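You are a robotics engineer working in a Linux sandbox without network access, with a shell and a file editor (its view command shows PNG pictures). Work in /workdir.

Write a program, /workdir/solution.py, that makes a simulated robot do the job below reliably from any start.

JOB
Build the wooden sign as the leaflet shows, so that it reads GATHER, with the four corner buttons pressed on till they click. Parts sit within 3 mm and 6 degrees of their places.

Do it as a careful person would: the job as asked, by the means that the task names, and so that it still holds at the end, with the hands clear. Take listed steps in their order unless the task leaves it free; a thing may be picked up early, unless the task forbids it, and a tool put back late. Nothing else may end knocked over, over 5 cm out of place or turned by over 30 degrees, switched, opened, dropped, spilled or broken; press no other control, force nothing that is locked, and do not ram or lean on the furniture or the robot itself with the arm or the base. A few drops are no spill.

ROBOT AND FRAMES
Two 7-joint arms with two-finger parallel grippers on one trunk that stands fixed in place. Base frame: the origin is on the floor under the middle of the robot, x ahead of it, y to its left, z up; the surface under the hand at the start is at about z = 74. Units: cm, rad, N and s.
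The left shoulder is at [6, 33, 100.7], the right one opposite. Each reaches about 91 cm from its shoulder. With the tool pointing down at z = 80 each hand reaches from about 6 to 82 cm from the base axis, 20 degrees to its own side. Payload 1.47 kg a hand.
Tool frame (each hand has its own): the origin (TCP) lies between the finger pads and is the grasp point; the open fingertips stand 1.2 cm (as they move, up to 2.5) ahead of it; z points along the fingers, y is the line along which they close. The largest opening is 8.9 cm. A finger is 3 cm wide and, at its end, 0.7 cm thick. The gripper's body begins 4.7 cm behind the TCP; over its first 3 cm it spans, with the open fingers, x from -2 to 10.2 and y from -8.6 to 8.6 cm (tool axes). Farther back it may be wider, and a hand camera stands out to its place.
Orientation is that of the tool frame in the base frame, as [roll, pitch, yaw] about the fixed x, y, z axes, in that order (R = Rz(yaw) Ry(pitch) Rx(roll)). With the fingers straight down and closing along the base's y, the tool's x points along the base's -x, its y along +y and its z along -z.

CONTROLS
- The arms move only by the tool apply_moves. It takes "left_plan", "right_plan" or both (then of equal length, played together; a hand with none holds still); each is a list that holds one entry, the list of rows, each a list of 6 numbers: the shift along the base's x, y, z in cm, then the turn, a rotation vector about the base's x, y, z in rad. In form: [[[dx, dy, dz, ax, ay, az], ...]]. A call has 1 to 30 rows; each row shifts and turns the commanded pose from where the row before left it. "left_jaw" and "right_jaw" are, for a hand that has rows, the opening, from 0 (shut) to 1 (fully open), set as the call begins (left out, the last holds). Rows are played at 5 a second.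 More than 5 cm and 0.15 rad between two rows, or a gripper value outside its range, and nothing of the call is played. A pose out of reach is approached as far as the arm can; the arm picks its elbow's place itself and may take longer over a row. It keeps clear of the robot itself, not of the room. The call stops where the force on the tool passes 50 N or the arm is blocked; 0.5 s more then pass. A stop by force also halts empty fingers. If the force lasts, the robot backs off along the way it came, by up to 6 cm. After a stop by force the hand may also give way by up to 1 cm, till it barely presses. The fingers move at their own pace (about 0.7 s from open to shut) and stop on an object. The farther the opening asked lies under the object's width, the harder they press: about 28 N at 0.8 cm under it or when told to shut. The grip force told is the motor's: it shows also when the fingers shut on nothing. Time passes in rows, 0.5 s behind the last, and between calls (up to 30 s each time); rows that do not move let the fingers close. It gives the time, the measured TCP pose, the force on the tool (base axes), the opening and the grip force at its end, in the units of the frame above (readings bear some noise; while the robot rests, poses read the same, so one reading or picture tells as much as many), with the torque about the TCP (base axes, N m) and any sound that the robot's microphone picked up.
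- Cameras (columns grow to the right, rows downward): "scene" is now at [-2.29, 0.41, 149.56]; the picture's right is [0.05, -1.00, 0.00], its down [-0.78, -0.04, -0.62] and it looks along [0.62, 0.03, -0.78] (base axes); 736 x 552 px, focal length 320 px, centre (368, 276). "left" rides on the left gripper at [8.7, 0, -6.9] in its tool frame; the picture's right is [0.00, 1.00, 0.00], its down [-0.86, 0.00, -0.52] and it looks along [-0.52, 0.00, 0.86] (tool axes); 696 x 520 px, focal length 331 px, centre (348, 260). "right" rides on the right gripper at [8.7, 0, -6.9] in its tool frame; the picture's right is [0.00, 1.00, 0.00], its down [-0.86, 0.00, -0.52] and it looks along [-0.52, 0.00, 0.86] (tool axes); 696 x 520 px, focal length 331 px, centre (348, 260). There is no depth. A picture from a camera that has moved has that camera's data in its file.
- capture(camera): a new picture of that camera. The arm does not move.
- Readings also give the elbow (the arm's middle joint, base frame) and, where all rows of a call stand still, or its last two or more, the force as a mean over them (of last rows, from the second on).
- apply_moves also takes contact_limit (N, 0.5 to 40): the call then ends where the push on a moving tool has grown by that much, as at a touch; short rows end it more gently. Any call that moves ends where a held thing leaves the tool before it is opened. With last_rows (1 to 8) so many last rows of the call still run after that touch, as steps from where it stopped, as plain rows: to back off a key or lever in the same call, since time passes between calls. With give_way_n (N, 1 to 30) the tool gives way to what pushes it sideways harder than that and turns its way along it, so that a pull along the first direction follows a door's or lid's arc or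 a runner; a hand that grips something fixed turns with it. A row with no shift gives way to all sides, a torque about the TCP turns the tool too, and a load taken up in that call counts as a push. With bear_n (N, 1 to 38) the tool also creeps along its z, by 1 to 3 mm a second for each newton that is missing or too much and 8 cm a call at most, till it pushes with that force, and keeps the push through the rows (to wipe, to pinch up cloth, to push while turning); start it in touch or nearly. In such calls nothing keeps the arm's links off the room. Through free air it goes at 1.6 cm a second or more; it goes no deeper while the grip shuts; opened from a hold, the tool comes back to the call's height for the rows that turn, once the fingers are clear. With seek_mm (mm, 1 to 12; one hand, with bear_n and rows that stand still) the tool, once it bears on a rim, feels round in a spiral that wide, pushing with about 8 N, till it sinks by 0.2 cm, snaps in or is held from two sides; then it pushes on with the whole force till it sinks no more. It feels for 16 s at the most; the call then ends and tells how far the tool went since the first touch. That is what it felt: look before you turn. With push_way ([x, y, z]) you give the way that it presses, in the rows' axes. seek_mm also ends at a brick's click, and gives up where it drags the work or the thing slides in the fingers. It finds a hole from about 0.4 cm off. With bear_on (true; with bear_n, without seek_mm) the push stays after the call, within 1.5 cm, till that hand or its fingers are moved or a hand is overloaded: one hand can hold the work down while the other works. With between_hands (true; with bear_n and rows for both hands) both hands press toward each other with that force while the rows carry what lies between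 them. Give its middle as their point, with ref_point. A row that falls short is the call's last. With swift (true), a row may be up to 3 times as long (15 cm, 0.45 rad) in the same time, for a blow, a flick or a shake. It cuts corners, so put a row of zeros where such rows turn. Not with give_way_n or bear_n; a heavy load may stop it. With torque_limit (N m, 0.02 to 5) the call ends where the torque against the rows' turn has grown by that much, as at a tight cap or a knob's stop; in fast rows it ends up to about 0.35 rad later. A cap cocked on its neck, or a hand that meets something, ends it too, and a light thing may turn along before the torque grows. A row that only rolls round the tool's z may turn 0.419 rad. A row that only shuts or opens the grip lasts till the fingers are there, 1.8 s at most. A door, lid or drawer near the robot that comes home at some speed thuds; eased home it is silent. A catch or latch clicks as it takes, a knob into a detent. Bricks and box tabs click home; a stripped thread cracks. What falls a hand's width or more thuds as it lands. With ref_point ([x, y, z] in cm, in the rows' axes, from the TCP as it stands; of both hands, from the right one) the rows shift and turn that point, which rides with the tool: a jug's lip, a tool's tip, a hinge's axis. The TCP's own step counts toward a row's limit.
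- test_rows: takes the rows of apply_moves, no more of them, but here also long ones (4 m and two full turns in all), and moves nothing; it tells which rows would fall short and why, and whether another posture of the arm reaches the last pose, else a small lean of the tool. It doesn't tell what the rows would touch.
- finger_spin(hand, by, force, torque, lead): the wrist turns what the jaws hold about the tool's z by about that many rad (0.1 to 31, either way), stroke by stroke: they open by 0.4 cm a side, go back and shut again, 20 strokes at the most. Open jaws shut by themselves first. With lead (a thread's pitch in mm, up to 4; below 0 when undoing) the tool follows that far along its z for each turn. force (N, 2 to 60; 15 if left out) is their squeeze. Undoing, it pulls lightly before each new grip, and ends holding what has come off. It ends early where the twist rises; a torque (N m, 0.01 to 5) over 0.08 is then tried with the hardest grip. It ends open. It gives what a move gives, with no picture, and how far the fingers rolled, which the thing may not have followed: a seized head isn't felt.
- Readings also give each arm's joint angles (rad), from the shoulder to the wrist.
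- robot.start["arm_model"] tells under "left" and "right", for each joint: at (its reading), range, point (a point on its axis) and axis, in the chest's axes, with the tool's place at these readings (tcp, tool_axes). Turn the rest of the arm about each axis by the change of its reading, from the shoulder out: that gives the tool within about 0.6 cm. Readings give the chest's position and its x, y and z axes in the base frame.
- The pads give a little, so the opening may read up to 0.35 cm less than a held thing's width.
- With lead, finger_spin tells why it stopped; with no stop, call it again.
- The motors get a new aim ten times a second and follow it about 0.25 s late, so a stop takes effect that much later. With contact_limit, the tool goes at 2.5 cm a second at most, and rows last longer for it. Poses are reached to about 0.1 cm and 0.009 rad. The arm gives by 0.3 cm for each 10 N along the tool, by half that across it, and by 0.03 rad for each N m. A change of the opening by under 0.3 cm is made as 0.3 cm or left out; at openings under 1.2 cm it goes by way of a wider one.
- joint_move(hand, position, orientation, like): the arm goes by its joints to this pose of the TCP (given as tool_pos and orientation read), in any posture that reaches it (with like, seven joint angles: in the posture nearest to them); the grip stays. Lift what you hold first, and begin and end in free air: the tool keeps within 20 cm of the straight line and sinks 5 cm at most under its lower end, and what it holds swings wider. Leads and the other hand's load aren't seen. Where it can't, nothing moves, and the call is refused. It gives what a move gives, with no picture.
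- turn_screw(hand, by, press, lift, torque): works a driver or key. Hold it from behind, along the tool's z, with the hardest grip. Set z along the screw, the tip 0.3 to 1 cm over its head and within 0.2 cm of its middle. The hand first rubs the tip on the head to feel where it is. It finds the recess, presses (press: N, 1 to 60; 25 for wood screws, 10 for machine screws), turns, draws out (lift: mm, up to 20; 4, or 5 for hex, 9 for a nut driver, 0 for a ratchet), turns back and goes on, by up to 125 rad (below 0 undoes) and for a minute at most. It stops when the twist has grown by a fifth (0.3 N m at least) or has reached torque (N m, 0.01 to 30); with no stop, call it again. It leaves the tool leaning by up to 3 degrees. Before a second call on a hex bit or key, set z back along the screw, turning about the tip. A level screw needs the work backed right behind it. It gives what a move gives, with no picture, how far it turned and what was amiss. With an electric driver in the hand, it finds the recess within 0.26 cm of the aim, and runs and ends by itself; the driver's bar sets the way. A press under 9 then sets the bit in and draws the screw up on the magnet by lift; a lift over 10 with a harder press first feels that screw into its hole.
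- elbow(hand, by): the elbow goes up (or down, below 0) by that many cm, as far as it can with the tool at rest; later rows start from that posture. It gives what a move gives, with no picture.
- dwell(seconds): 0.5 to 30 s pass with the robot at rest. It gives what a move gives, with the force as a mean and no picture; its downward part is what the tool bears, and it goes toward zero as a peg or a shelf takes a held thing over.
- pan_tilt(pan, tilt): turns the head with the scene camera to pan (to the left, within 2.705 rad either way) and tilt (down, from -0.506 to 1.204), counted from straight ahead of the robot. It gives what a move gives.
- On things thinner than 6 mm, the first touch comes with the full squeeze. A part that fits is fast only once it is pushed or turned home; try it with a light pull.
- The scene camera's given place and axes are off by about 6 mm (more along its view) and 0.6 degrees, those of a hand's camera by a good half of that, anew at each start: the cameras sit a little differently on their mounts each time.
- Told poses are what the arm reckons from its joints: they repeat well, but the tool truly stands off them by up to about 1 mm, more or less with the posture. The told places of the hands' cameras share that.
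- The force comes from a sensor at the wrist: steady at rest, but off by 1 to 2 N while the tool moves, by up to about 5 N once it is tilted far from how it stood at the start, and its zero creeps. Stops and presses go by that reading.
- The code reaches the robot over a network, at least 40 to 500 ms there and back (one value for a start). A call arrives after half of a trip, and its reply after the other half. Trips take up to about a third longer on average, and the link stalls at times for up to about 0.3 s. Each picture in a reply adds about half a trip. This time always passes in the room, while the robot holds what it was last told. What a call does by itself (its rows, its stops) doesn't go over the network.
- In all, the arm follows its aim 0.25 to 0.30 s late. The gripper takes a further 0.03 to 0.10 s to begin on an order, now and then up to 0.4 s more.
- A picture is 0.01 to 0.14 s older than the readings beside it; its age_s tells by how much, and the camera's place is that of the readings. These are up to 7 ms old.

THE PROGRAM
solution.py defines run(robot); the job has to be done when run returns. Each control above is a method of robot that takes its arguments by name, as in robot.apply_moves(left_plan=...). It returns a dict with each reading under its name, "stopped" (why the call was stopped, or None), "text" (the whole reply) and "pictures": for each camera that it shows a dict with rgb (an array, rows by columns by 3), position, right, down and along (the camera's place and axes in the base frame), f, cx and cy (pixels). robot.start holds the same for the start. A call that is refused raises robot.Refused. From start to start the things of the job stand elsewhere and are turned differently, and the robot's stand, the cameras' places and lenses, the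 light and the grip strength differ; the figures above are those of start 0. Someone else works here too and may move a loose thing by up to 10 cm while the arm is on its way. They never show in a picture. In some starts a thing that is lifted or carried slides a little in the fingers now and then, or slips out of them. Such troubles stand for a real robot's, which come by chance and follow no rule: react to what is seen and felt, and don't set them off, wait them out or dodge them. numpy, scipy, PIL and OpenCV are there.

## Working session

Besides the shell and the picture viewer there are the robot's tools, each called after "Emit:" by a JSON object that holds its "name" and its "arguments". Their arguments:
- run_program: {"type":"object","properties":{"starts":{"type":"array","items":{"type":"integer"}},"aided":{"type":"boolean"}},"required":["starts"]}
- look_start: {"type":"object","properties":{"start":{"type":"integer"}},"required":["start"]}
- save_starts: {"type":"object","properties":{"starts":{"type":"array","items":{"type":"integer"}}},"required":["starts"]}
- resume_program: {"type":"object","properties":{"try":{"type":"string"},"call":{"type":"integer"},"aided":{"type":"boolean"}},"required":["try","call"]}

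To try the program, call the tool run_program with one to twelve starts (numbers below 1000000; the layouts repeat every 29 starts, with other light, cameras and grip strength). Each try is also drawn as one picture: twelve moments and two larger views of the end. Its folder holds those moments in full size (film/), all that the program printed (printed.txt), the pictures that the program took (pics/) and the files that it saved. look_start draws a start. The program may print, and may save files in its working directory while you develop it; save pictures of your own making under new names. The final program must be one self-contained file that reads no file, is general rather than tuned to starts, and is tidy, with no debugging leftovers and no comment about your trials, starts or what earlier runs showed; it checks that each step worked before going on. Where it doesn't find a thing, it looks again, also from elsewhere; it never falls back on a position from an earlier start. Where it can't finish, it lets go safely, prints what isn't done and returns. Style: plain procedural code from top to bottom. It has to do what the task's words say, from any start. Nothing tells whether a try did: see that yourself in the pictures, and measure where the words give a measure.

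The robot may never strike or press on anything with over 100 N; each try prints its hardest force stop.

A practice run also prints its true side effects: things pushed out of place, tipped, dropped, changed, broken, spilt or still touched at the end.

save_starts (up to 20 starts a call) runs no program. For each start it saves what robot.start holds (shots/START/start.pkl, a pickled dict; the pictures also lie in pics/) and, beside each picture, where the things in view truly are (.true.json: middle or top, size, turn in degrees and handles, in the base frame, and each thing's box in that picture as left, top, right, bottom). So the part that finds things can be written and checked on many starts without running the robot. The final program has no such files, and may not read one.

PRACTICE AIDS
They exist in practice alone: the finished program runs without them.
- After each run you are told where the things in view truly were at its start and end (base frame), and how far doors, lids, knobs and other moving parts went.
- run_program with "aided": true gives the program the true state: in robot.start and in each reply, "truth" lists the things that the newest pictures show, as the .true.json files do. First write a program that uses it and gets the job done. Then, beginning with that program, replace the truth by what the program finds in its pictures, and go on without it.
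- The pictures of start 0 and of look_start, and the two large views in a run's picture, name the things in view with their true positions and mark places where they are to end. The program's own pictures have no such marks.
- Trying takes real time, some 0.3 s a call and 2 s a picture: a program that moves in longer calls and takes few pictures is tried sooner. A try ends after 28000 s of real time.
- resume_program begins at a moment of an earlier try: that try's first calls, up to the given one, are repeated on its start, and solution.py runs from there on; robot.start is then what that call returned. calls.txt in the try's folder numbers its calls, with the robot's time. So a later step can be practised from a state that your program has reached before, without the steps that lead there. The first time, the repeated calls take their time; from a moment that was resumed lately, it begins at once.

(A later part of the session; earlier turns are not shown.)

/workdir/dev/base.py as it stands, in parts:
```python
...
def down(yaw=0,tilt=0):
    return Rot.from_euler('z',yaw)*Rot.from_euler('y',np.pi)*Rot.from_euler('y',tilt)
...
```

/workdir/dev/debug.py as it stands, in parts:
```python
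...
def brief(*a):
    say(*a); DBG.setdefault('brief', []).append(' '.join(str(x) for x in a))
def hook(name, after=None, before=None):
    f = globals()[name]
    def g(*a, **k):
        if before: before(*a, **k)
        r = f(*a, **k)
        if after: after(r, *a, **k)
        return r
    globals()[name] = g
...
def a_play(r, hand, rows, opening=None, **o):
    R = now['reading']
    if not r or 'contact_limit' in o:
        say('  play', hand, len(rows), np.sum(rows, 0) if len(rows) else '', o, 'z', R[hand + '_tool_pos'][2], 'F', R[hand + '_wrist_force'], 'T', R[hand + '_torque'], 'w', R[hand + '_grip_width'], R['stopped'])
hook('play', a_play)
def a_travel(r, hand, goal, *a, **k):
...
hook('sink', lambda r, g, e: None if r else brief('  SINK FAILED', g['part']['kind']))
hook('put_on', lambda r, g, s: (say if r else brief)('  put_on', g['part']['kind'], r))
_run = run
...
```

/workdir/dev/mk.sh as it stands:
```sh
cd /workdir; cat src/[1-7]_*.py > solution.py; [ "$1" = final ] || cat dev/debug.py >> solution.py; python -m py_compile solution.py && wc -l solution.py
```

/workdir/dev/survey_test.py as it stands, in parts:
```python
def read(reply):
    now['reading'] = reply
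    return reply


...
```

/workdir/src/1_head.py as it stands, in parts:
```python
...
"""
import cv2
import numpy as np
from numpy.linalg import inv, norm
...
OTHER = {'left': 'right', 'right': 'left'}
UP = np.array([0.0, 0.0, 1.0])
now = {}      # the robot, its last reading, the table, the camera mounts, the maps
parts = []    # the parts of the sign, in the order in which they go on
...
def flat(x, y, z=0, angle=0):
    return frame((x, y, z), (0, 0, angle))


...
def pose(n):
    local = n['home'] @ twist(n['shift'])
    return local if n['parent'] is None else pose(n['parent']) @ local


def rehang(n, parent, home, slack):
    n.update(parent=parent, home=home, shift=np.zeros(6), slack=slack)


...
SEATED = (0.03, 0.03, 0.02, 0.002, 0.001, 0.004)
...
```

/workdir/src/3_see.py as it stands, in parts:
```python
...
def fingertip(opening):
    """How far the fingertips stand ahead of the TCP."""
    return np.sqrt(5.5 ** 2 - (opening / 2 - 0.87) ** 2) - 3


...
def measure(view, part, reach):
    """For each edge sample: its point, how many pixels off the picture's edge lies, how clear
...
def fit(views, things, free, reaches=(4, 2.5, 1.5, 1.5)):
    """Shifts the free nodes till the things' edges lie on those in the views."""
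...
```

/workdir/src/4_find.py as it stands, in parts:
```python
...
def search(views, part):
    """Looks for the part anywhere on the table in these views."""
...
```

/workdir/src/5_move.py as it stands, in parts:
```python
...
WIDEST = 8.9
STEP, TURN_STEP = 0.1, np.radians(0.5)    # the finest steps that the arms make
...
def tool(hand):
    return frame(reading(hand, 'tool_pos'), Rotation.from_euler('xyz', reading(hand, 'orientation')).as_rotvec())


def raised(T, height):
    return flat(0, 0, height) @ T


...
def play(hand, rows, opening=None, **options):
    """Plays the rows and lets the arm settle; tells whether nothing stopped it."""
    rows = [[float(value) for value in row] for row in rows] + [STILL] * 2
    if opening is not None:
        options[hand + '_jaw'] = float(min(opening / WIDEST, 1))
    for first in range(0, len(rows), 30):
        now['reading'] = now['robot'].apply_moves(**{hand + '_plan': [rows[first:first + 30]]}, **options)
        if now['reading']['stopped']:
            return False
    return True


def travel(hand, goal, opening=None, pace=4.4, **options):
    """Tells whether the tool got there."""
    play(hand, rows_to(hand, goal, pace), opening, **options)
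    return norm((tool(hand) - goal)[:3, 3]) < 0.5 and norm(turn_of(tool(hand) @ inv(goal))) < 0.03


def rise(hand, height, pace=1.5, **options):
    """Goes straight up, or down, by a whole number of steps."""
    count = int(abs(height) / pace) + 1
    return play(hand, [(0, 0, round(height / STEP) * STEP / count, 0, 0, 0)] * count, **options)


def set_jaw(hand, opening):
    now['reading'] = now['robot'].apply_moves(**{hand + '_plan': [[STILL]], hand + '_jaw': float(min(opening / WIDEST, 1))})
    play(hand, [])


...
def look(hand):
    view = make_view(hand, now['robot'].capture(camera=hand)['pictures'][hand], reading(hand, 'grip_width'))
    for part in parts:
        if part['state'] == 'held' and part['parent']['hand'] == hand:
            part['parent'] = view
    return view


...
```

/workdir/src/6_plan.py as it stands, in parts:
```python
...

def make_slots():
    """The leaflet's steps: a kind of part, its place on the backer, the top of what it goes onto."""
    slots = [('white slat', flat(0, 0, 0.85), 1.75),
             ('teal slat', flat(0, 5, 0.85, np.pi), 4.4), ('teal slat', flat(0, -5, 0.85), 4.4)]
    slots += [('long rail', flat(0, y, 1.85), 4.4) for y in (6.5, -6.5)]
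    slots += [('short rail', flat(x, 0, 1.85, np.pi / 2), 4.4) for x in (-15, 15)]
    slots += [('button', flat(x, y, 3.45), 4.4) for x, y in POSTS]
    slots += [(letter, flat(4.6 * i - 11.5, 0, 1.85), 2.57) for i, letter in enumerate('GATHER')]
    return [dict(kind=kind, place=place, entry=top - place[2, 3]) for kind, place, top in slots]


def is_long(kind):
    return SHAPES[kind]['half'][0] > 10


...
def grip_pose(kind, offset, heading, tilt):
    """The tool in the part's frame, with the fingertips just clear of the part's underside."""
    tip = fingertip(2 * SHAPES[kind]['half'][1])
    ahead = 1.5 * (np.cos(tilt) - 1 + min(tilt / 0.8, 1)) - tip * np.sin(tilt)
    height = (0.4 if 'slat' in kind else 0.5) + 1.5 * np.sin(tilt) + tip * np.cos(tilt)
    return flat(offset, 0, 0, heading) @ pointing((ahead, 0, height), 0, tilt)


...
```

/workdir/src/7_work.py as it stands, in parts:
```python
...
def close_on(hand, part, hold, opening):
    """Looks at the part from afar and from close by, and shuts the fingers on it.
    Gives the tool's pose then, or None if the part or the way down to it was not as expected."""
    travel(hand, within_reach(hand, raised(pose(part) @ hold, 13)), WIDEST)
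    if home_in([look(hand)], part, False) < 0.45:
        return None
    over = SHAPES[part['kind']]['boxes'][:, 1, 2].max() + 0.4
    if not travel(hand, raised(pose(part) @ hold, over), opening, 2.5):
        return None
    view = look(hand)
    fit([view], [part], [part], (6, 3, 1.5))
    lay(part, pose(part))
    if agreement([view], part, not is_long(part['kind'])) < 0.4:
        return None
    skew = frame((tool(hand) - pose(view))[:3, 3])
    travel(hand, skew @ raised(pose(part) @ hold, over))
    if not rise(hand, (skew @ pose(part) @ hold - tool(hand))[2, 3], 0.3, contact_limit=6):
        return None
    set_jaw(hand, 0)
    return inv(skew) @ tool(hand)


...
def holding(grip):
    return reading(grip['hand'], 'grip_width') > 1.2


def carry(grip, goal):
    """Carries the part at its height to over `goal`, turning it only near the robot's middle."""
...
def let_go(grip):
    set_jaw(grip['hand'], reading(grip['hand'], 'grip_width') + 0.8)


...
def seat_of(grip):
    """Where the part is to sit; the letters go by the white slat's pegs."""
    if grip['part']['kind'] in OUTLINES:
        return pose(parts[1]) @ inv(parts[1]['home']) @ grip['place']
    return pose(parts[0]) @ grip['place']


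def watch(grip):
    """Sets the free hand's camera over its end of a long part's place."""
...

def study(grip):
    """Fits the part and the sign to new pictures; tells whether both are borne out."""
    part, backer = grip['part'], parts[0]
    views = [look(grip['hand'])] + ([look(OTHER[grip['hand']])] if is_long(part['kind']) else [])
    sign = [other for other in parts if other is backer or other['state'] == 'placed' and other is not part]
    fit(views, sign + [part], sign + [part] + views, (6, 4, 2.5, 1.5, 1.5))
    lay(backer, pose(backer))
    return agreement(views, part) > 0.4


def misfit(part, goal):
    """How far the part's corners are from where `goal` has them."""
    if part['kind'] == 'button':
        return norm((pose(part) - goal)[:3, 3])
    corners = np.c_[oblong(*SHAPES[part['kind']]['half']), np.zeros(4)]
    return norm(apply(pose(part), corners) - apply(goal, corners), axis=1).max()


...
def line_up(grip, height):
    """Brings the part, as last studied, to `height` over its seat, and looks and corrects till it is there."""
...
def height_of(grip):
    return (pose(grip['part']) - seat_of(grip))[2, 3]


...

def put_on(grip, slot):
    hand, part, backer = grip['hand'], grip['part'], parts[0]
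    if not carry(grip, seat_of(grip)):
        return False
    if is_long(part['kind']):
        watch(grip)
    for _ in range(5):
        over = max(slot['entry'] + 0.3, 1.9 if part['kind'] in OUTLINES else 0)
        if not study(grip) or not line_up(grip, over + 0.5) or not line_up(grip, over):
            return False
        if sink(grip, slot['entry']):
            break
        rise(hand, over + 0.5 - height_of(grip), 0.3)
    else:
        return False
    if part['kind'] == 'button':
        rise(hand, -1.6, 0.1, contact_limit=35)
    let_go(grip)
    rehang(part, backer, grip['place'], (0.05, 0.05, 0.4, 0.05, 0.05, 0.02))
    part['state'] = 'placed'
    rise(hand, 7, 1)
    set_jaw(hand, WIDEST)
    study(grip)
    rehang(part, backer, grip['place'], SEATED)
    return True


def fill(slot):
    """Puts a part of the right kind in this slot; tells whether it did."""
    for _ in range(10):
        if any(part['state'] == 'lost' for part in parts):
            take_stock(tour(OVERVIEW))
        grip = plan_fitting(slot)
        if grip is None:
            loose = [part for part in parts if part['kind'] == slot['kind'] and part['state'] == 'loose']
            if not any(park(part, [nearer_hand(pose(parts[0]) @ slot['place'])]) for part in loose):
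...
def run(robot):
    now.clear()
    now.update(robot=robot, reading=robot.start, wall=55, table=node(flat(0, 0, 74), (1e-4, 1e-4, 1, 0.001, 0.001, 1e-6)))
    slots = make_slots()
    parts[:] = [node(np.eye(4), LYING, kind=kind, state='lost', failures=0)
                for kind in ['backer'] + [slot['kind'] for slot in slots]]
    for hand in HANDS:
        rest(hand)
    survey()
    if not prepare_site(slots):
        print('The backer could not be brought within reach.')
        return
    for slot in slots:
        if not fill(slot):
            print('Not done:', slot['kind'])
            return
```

View /tmp/o.png

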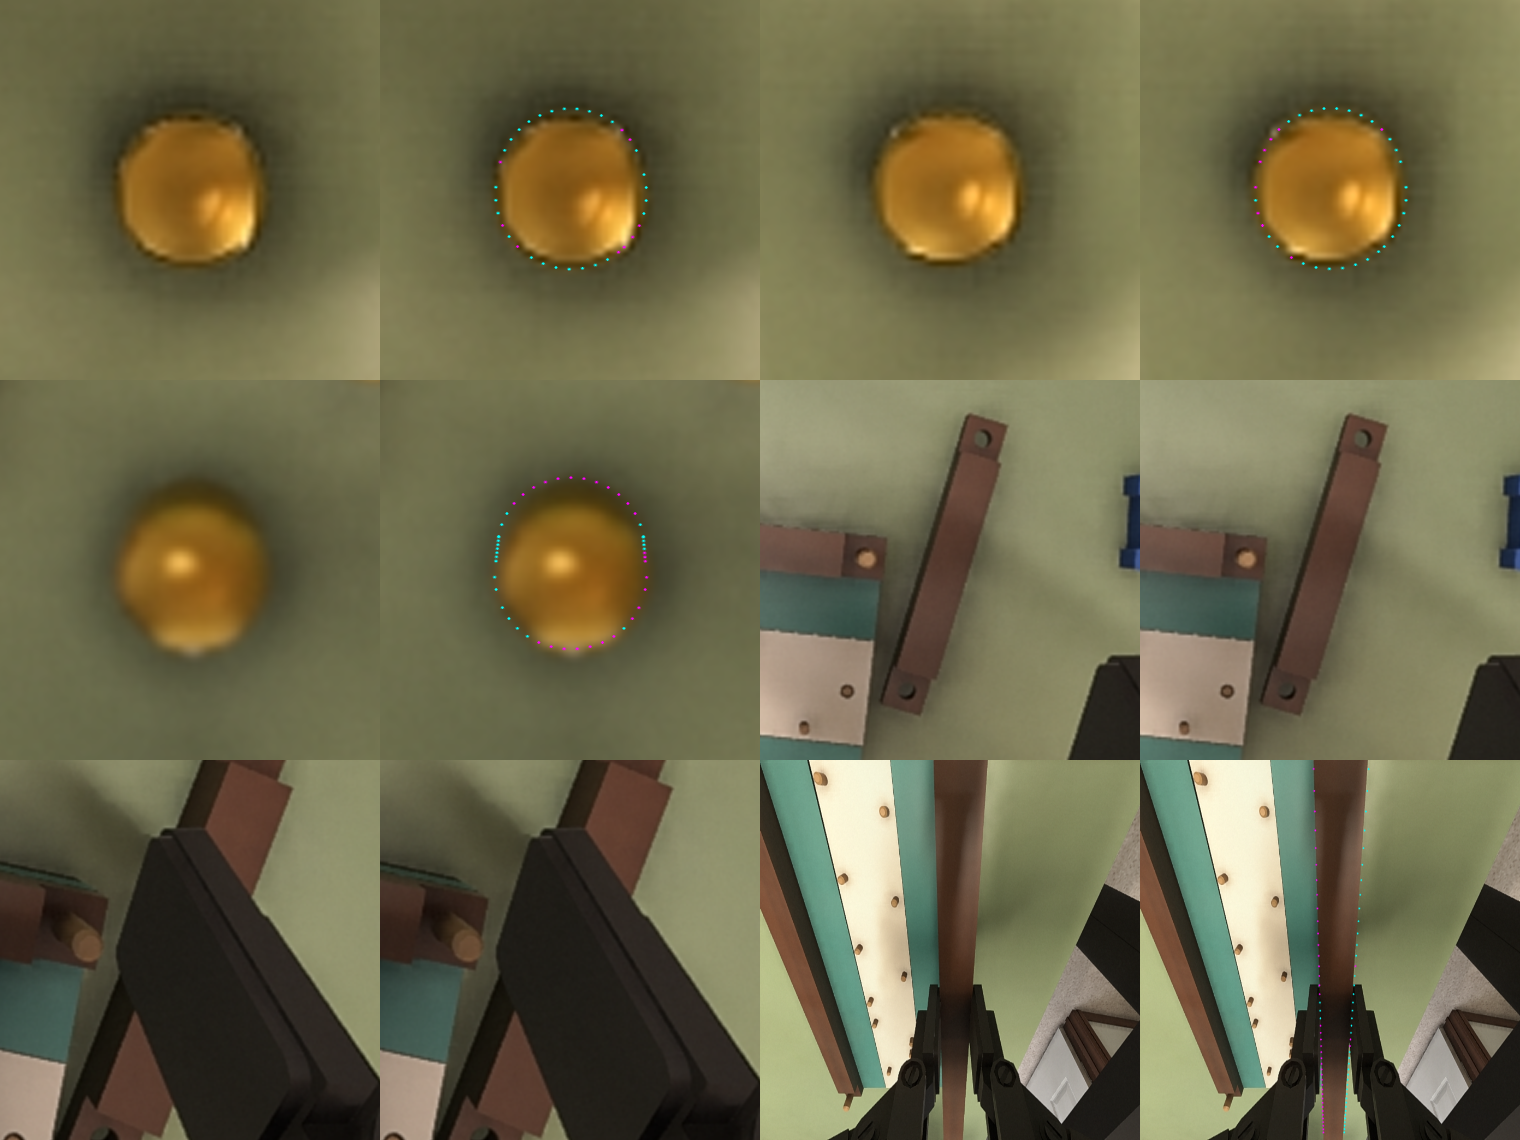

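```bash
cd /workdir; cat > dev/sub.py <<'E'
def sub(f,a,b):
    s=open('src/'+f).read(); assert s.count(a)==1,(f,s.count(a),a); open('src/'+f,'w').write(s.replace(a,b))
def repl(f,name,new):
    """replace the top-level def `name` by `new`"""
    import re
    s=open('src/'+f).read(); m=re.search(r'^def %s\(.*?(?=\n\n\n|\n*\Z)'%name,s,re.S|re.M); assert m,name
    open('src/'+f,'w').write(s[:m.start()]+new.strip('\n')+s[m.end():])
E
python - <<'E'
exec(open('dev/sub.py').read())
repl('3_see.py','agreement','''
def members(part):
    """The part with all that is fitted on it."""
    return [part] + [other for other in parts if other['state'] == 'placed' and other['parent'] is part]


def agreement(views, part, lengthwise=True):
    """The share of the part's edges that the views bear out, for the worse of its x and y, or its y alone."""
    found, total = np.zeros(2), np.full(2, 2.0)
    for view in views:
        for member in members(part):
            blur = 2 if member['kind'] == 'button' else 1
            points, off, weight, rates = measure(view, member, 1 + blur)
            share = (rates @ pose(part)[:3, :2] / norm(rates, axis=1)[:, None]) ** 2
            found += ((weight > 0.1) & (abs(off) < blur)) @ share
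            total += share.sum(0)
    return (found / total)[0 if lengthwise else 1:].min()
''')
repl('6_plan.py','make_slots','''
def make_slots():
    """The leaflet's steps: a kind of part, its place on the backer, and the heights over that
    place at which it meets a pin or a neighbour's edge on its way down."""
    slots = [('white slat', flat(0, 0, 0.85), [0.9]),
             ('teal slat', flat(0, 5, 0.85, np.pi), [3.55, 1]), ('teal slat', flat(0, -5, 0.85), [3.55, 1])]
    slots += [('long rail', flat(0, y, 1.85), [2.55]) for y in (6.5, -6.5)]
    slots += [('short rail', flat(x, 0, 1.85, np.pi / 2), [1.75, 0.8]) for x in (-15, 15)]
    slots += [('button', flat(x, y, 3.45), [0.95]) for x, y in POSTS]
    slots += [(letter, flat(4.6 * i - 11.5, 0, 1.85), [0.72]) for i, letter in enumerate('GATHER')]
    return [dict(kind=kind, place=place, ledges=ledges) for kind, place, ledges in slots]
''')
sub('5_move.py',"""        if now['reading']['stopped']:
            return False
""","""        now['clicks'] += bool(re.search('heard.*(snap|click)', now['reading']['text']))
        if now['reading']['stopped']:
            return False
""")
sub('1_head.py','import cv2\n','import re\n\nimport cv2\n')
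sub('7_work.py','wall=55,','wall=55, clicks=0,')
repl('7_work.py','study','''
def study(grip):
    """Fits the part and the sign to new pictures; tells whether both are borne out."""
    part, backer = grip['part'], parts[0]
    views = [look(grip['hand'])] + ([look(OTHER[grip['hand']])] if is_long(part['kind']) else [])
    things = [other for other in members(backer) if other is not part] + [part]
    fit(views, things, things + views, (6, 4, 2.5, 1.5, 1.5))
    lay(backer, pose(backer))
    return agreement(views, part) > 0.4 and agreement(views, backer) > 0.1
''')
repl('7_work.py','sink','''
def sink(grip, ledges):
    """Lowers the lined-up part, wiggling it past each ledge; tells whether it went all the way."""
    hand, part = grip['hand'], grip['part']
    circle = STEP * np.array([(1, 0), (1, 1), (0, 1), (-1, 1), (-1, 0), (-1, -1), (0, -1), (1, -1)])
    floor = 0.3 if part['kind'] == 'button' else grip['drop']
    path, start = [np.zeros(3)], height_of(grip)
    for step in range(1, int((start - floor) / STEP) + 2):
        if any(-0.45 < start - step * STEP - ledge < 0.1 for ledge in ledges):
            path += [np.r_[circle[(len(path) + k) % 8], -step * STEP] for k in range(4)]
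        else:
            path.append(np.array([0, 0, -step * STEP]))
    path.append(path[-1] * UP)
    play(hand, [np.r_[step, 0, 0, 0] for step in np.diff(path, axis=0)], contact_limit=12)
    return holding(grip) and study(grip) and misfit(part, raised(seat_of(grip), floor)) < 0.3


def press(grip, along, force):
    """Pushes the fitted part down with the shut fingertips, this far from its middle."""
    hand, kind = grip['hand'], grip['part']['kind']
    hold = grip_pose(kind, along, 0 if grip['hold'][0, 0] > 0 else np.pi, 0)
    hold[2, 3] = SHAPES[kind]['height'] + fingertip(0)
    goal = seat_of(grip) @ hold
    if travel(hand, raised(goal, 5), 0):
        travel(hand, raised(goal, 0.8), pace=0.4, contact_limit=force / 2)
        rise(hand, (goal - tool(hand))[2, 3] - 0.03 * force - 0.2, 0.1, contact_limit=force)
        travel(hand, raised(goal, 7), pace=1)
    set_jaw(hand, WIDEST)


def sits_well(grip):
    """Looks whether the part that was let go sits in its place."""
    part = grip['part']
    rehang(part, parts[0], grip['place'], (0.05, 0.05, 0.4, 0.05, 0.05, 0.02))
    part['state'] = 'placed'
    seen = study(grip) and misfit(part, seat_of(grip)) < 0.3
    rehang(part, parts[0], grip['place'], SEATED)
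    return seen
''')
repl('7_work.py','put_on','''
def put_on(grip, slot):
    """Takes the held part to its slot and fits it; tells whether it sits there."""
    hand, part, kind, clicks = grip['hand'], grip['part'], slot['kind'], now['clicks']
    if not carry(grip, seat_of(grip)):
        return False
    if is_long(kind):
        watch(grip)
    over = max(slot['ledges'][0] + 0.4, 1.9 if kind in OUTLINES else 0)
    for _ in range(4):
        if not study(grip) or not line_up(grip, over + 0.8) or not line_up(grip, over):
            return False
        if sink(grip, slot['ledges']):
            break
        if not holding(grip):
            return False
        rise(hand, over + 0.8 - height_of(grip), 0.3)
    else:
        return False
    if kind == 'button':
        rise(hand, -1.1, 0.1, contact_limit=30)
    let_go(grip)
    part['state'] = 'lost'
    rise(hand, 7, 1)
    set_jaw(hand, WIDEST)
    for force in (25, 38) if kind == 'button' else ():
        if now['clicks'] == clicks:
            press(grip, 0, force)
    if not sits_well(grip):
        for along in (-10, 10, 0) if is_long(kind) else (0,):
            press(grip, along, 8)
        if not sits_well(grip):
            part['state'] = 'lost'
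    return part['state'] == 'placed'
''')
E
python - <<'E'
s=open('/workdir/dev/debug.py').read()
s=s.replace("hook('put_on'","hook('sits_well', lambda r, g: None if r else brief('  NOT SEATED', g['part']['kind']))\nhook('press', None, lambda g, a, f: brief('  PRESS', g['part']['kind'], a, f))\nhook('put_on'")
s=s.replace("    if not r or 'contact_limit' in o:","    if R['stopped'] and 'left the tool' in R['stopped']: brief('  SLIP', [p['kind'] for p in parts if p['state'] == 'held'], R[hand + '_tool_pos'])\n    if R['stopped'] and 'blocked' in R['stopped']: brief('  BLOCKED', hand, R['stopped'][30:90])\n    if not r or 'contact_limit' in o:")
s=s.replace("R['stopped'])\nhook('play'","(R['stopped'] or '')[:75])\nhook('play'")
open('/workdir/dev/debug.py','w').write(s)
E
sh dev/mk.sh
```

```text
1413 solution.py
```

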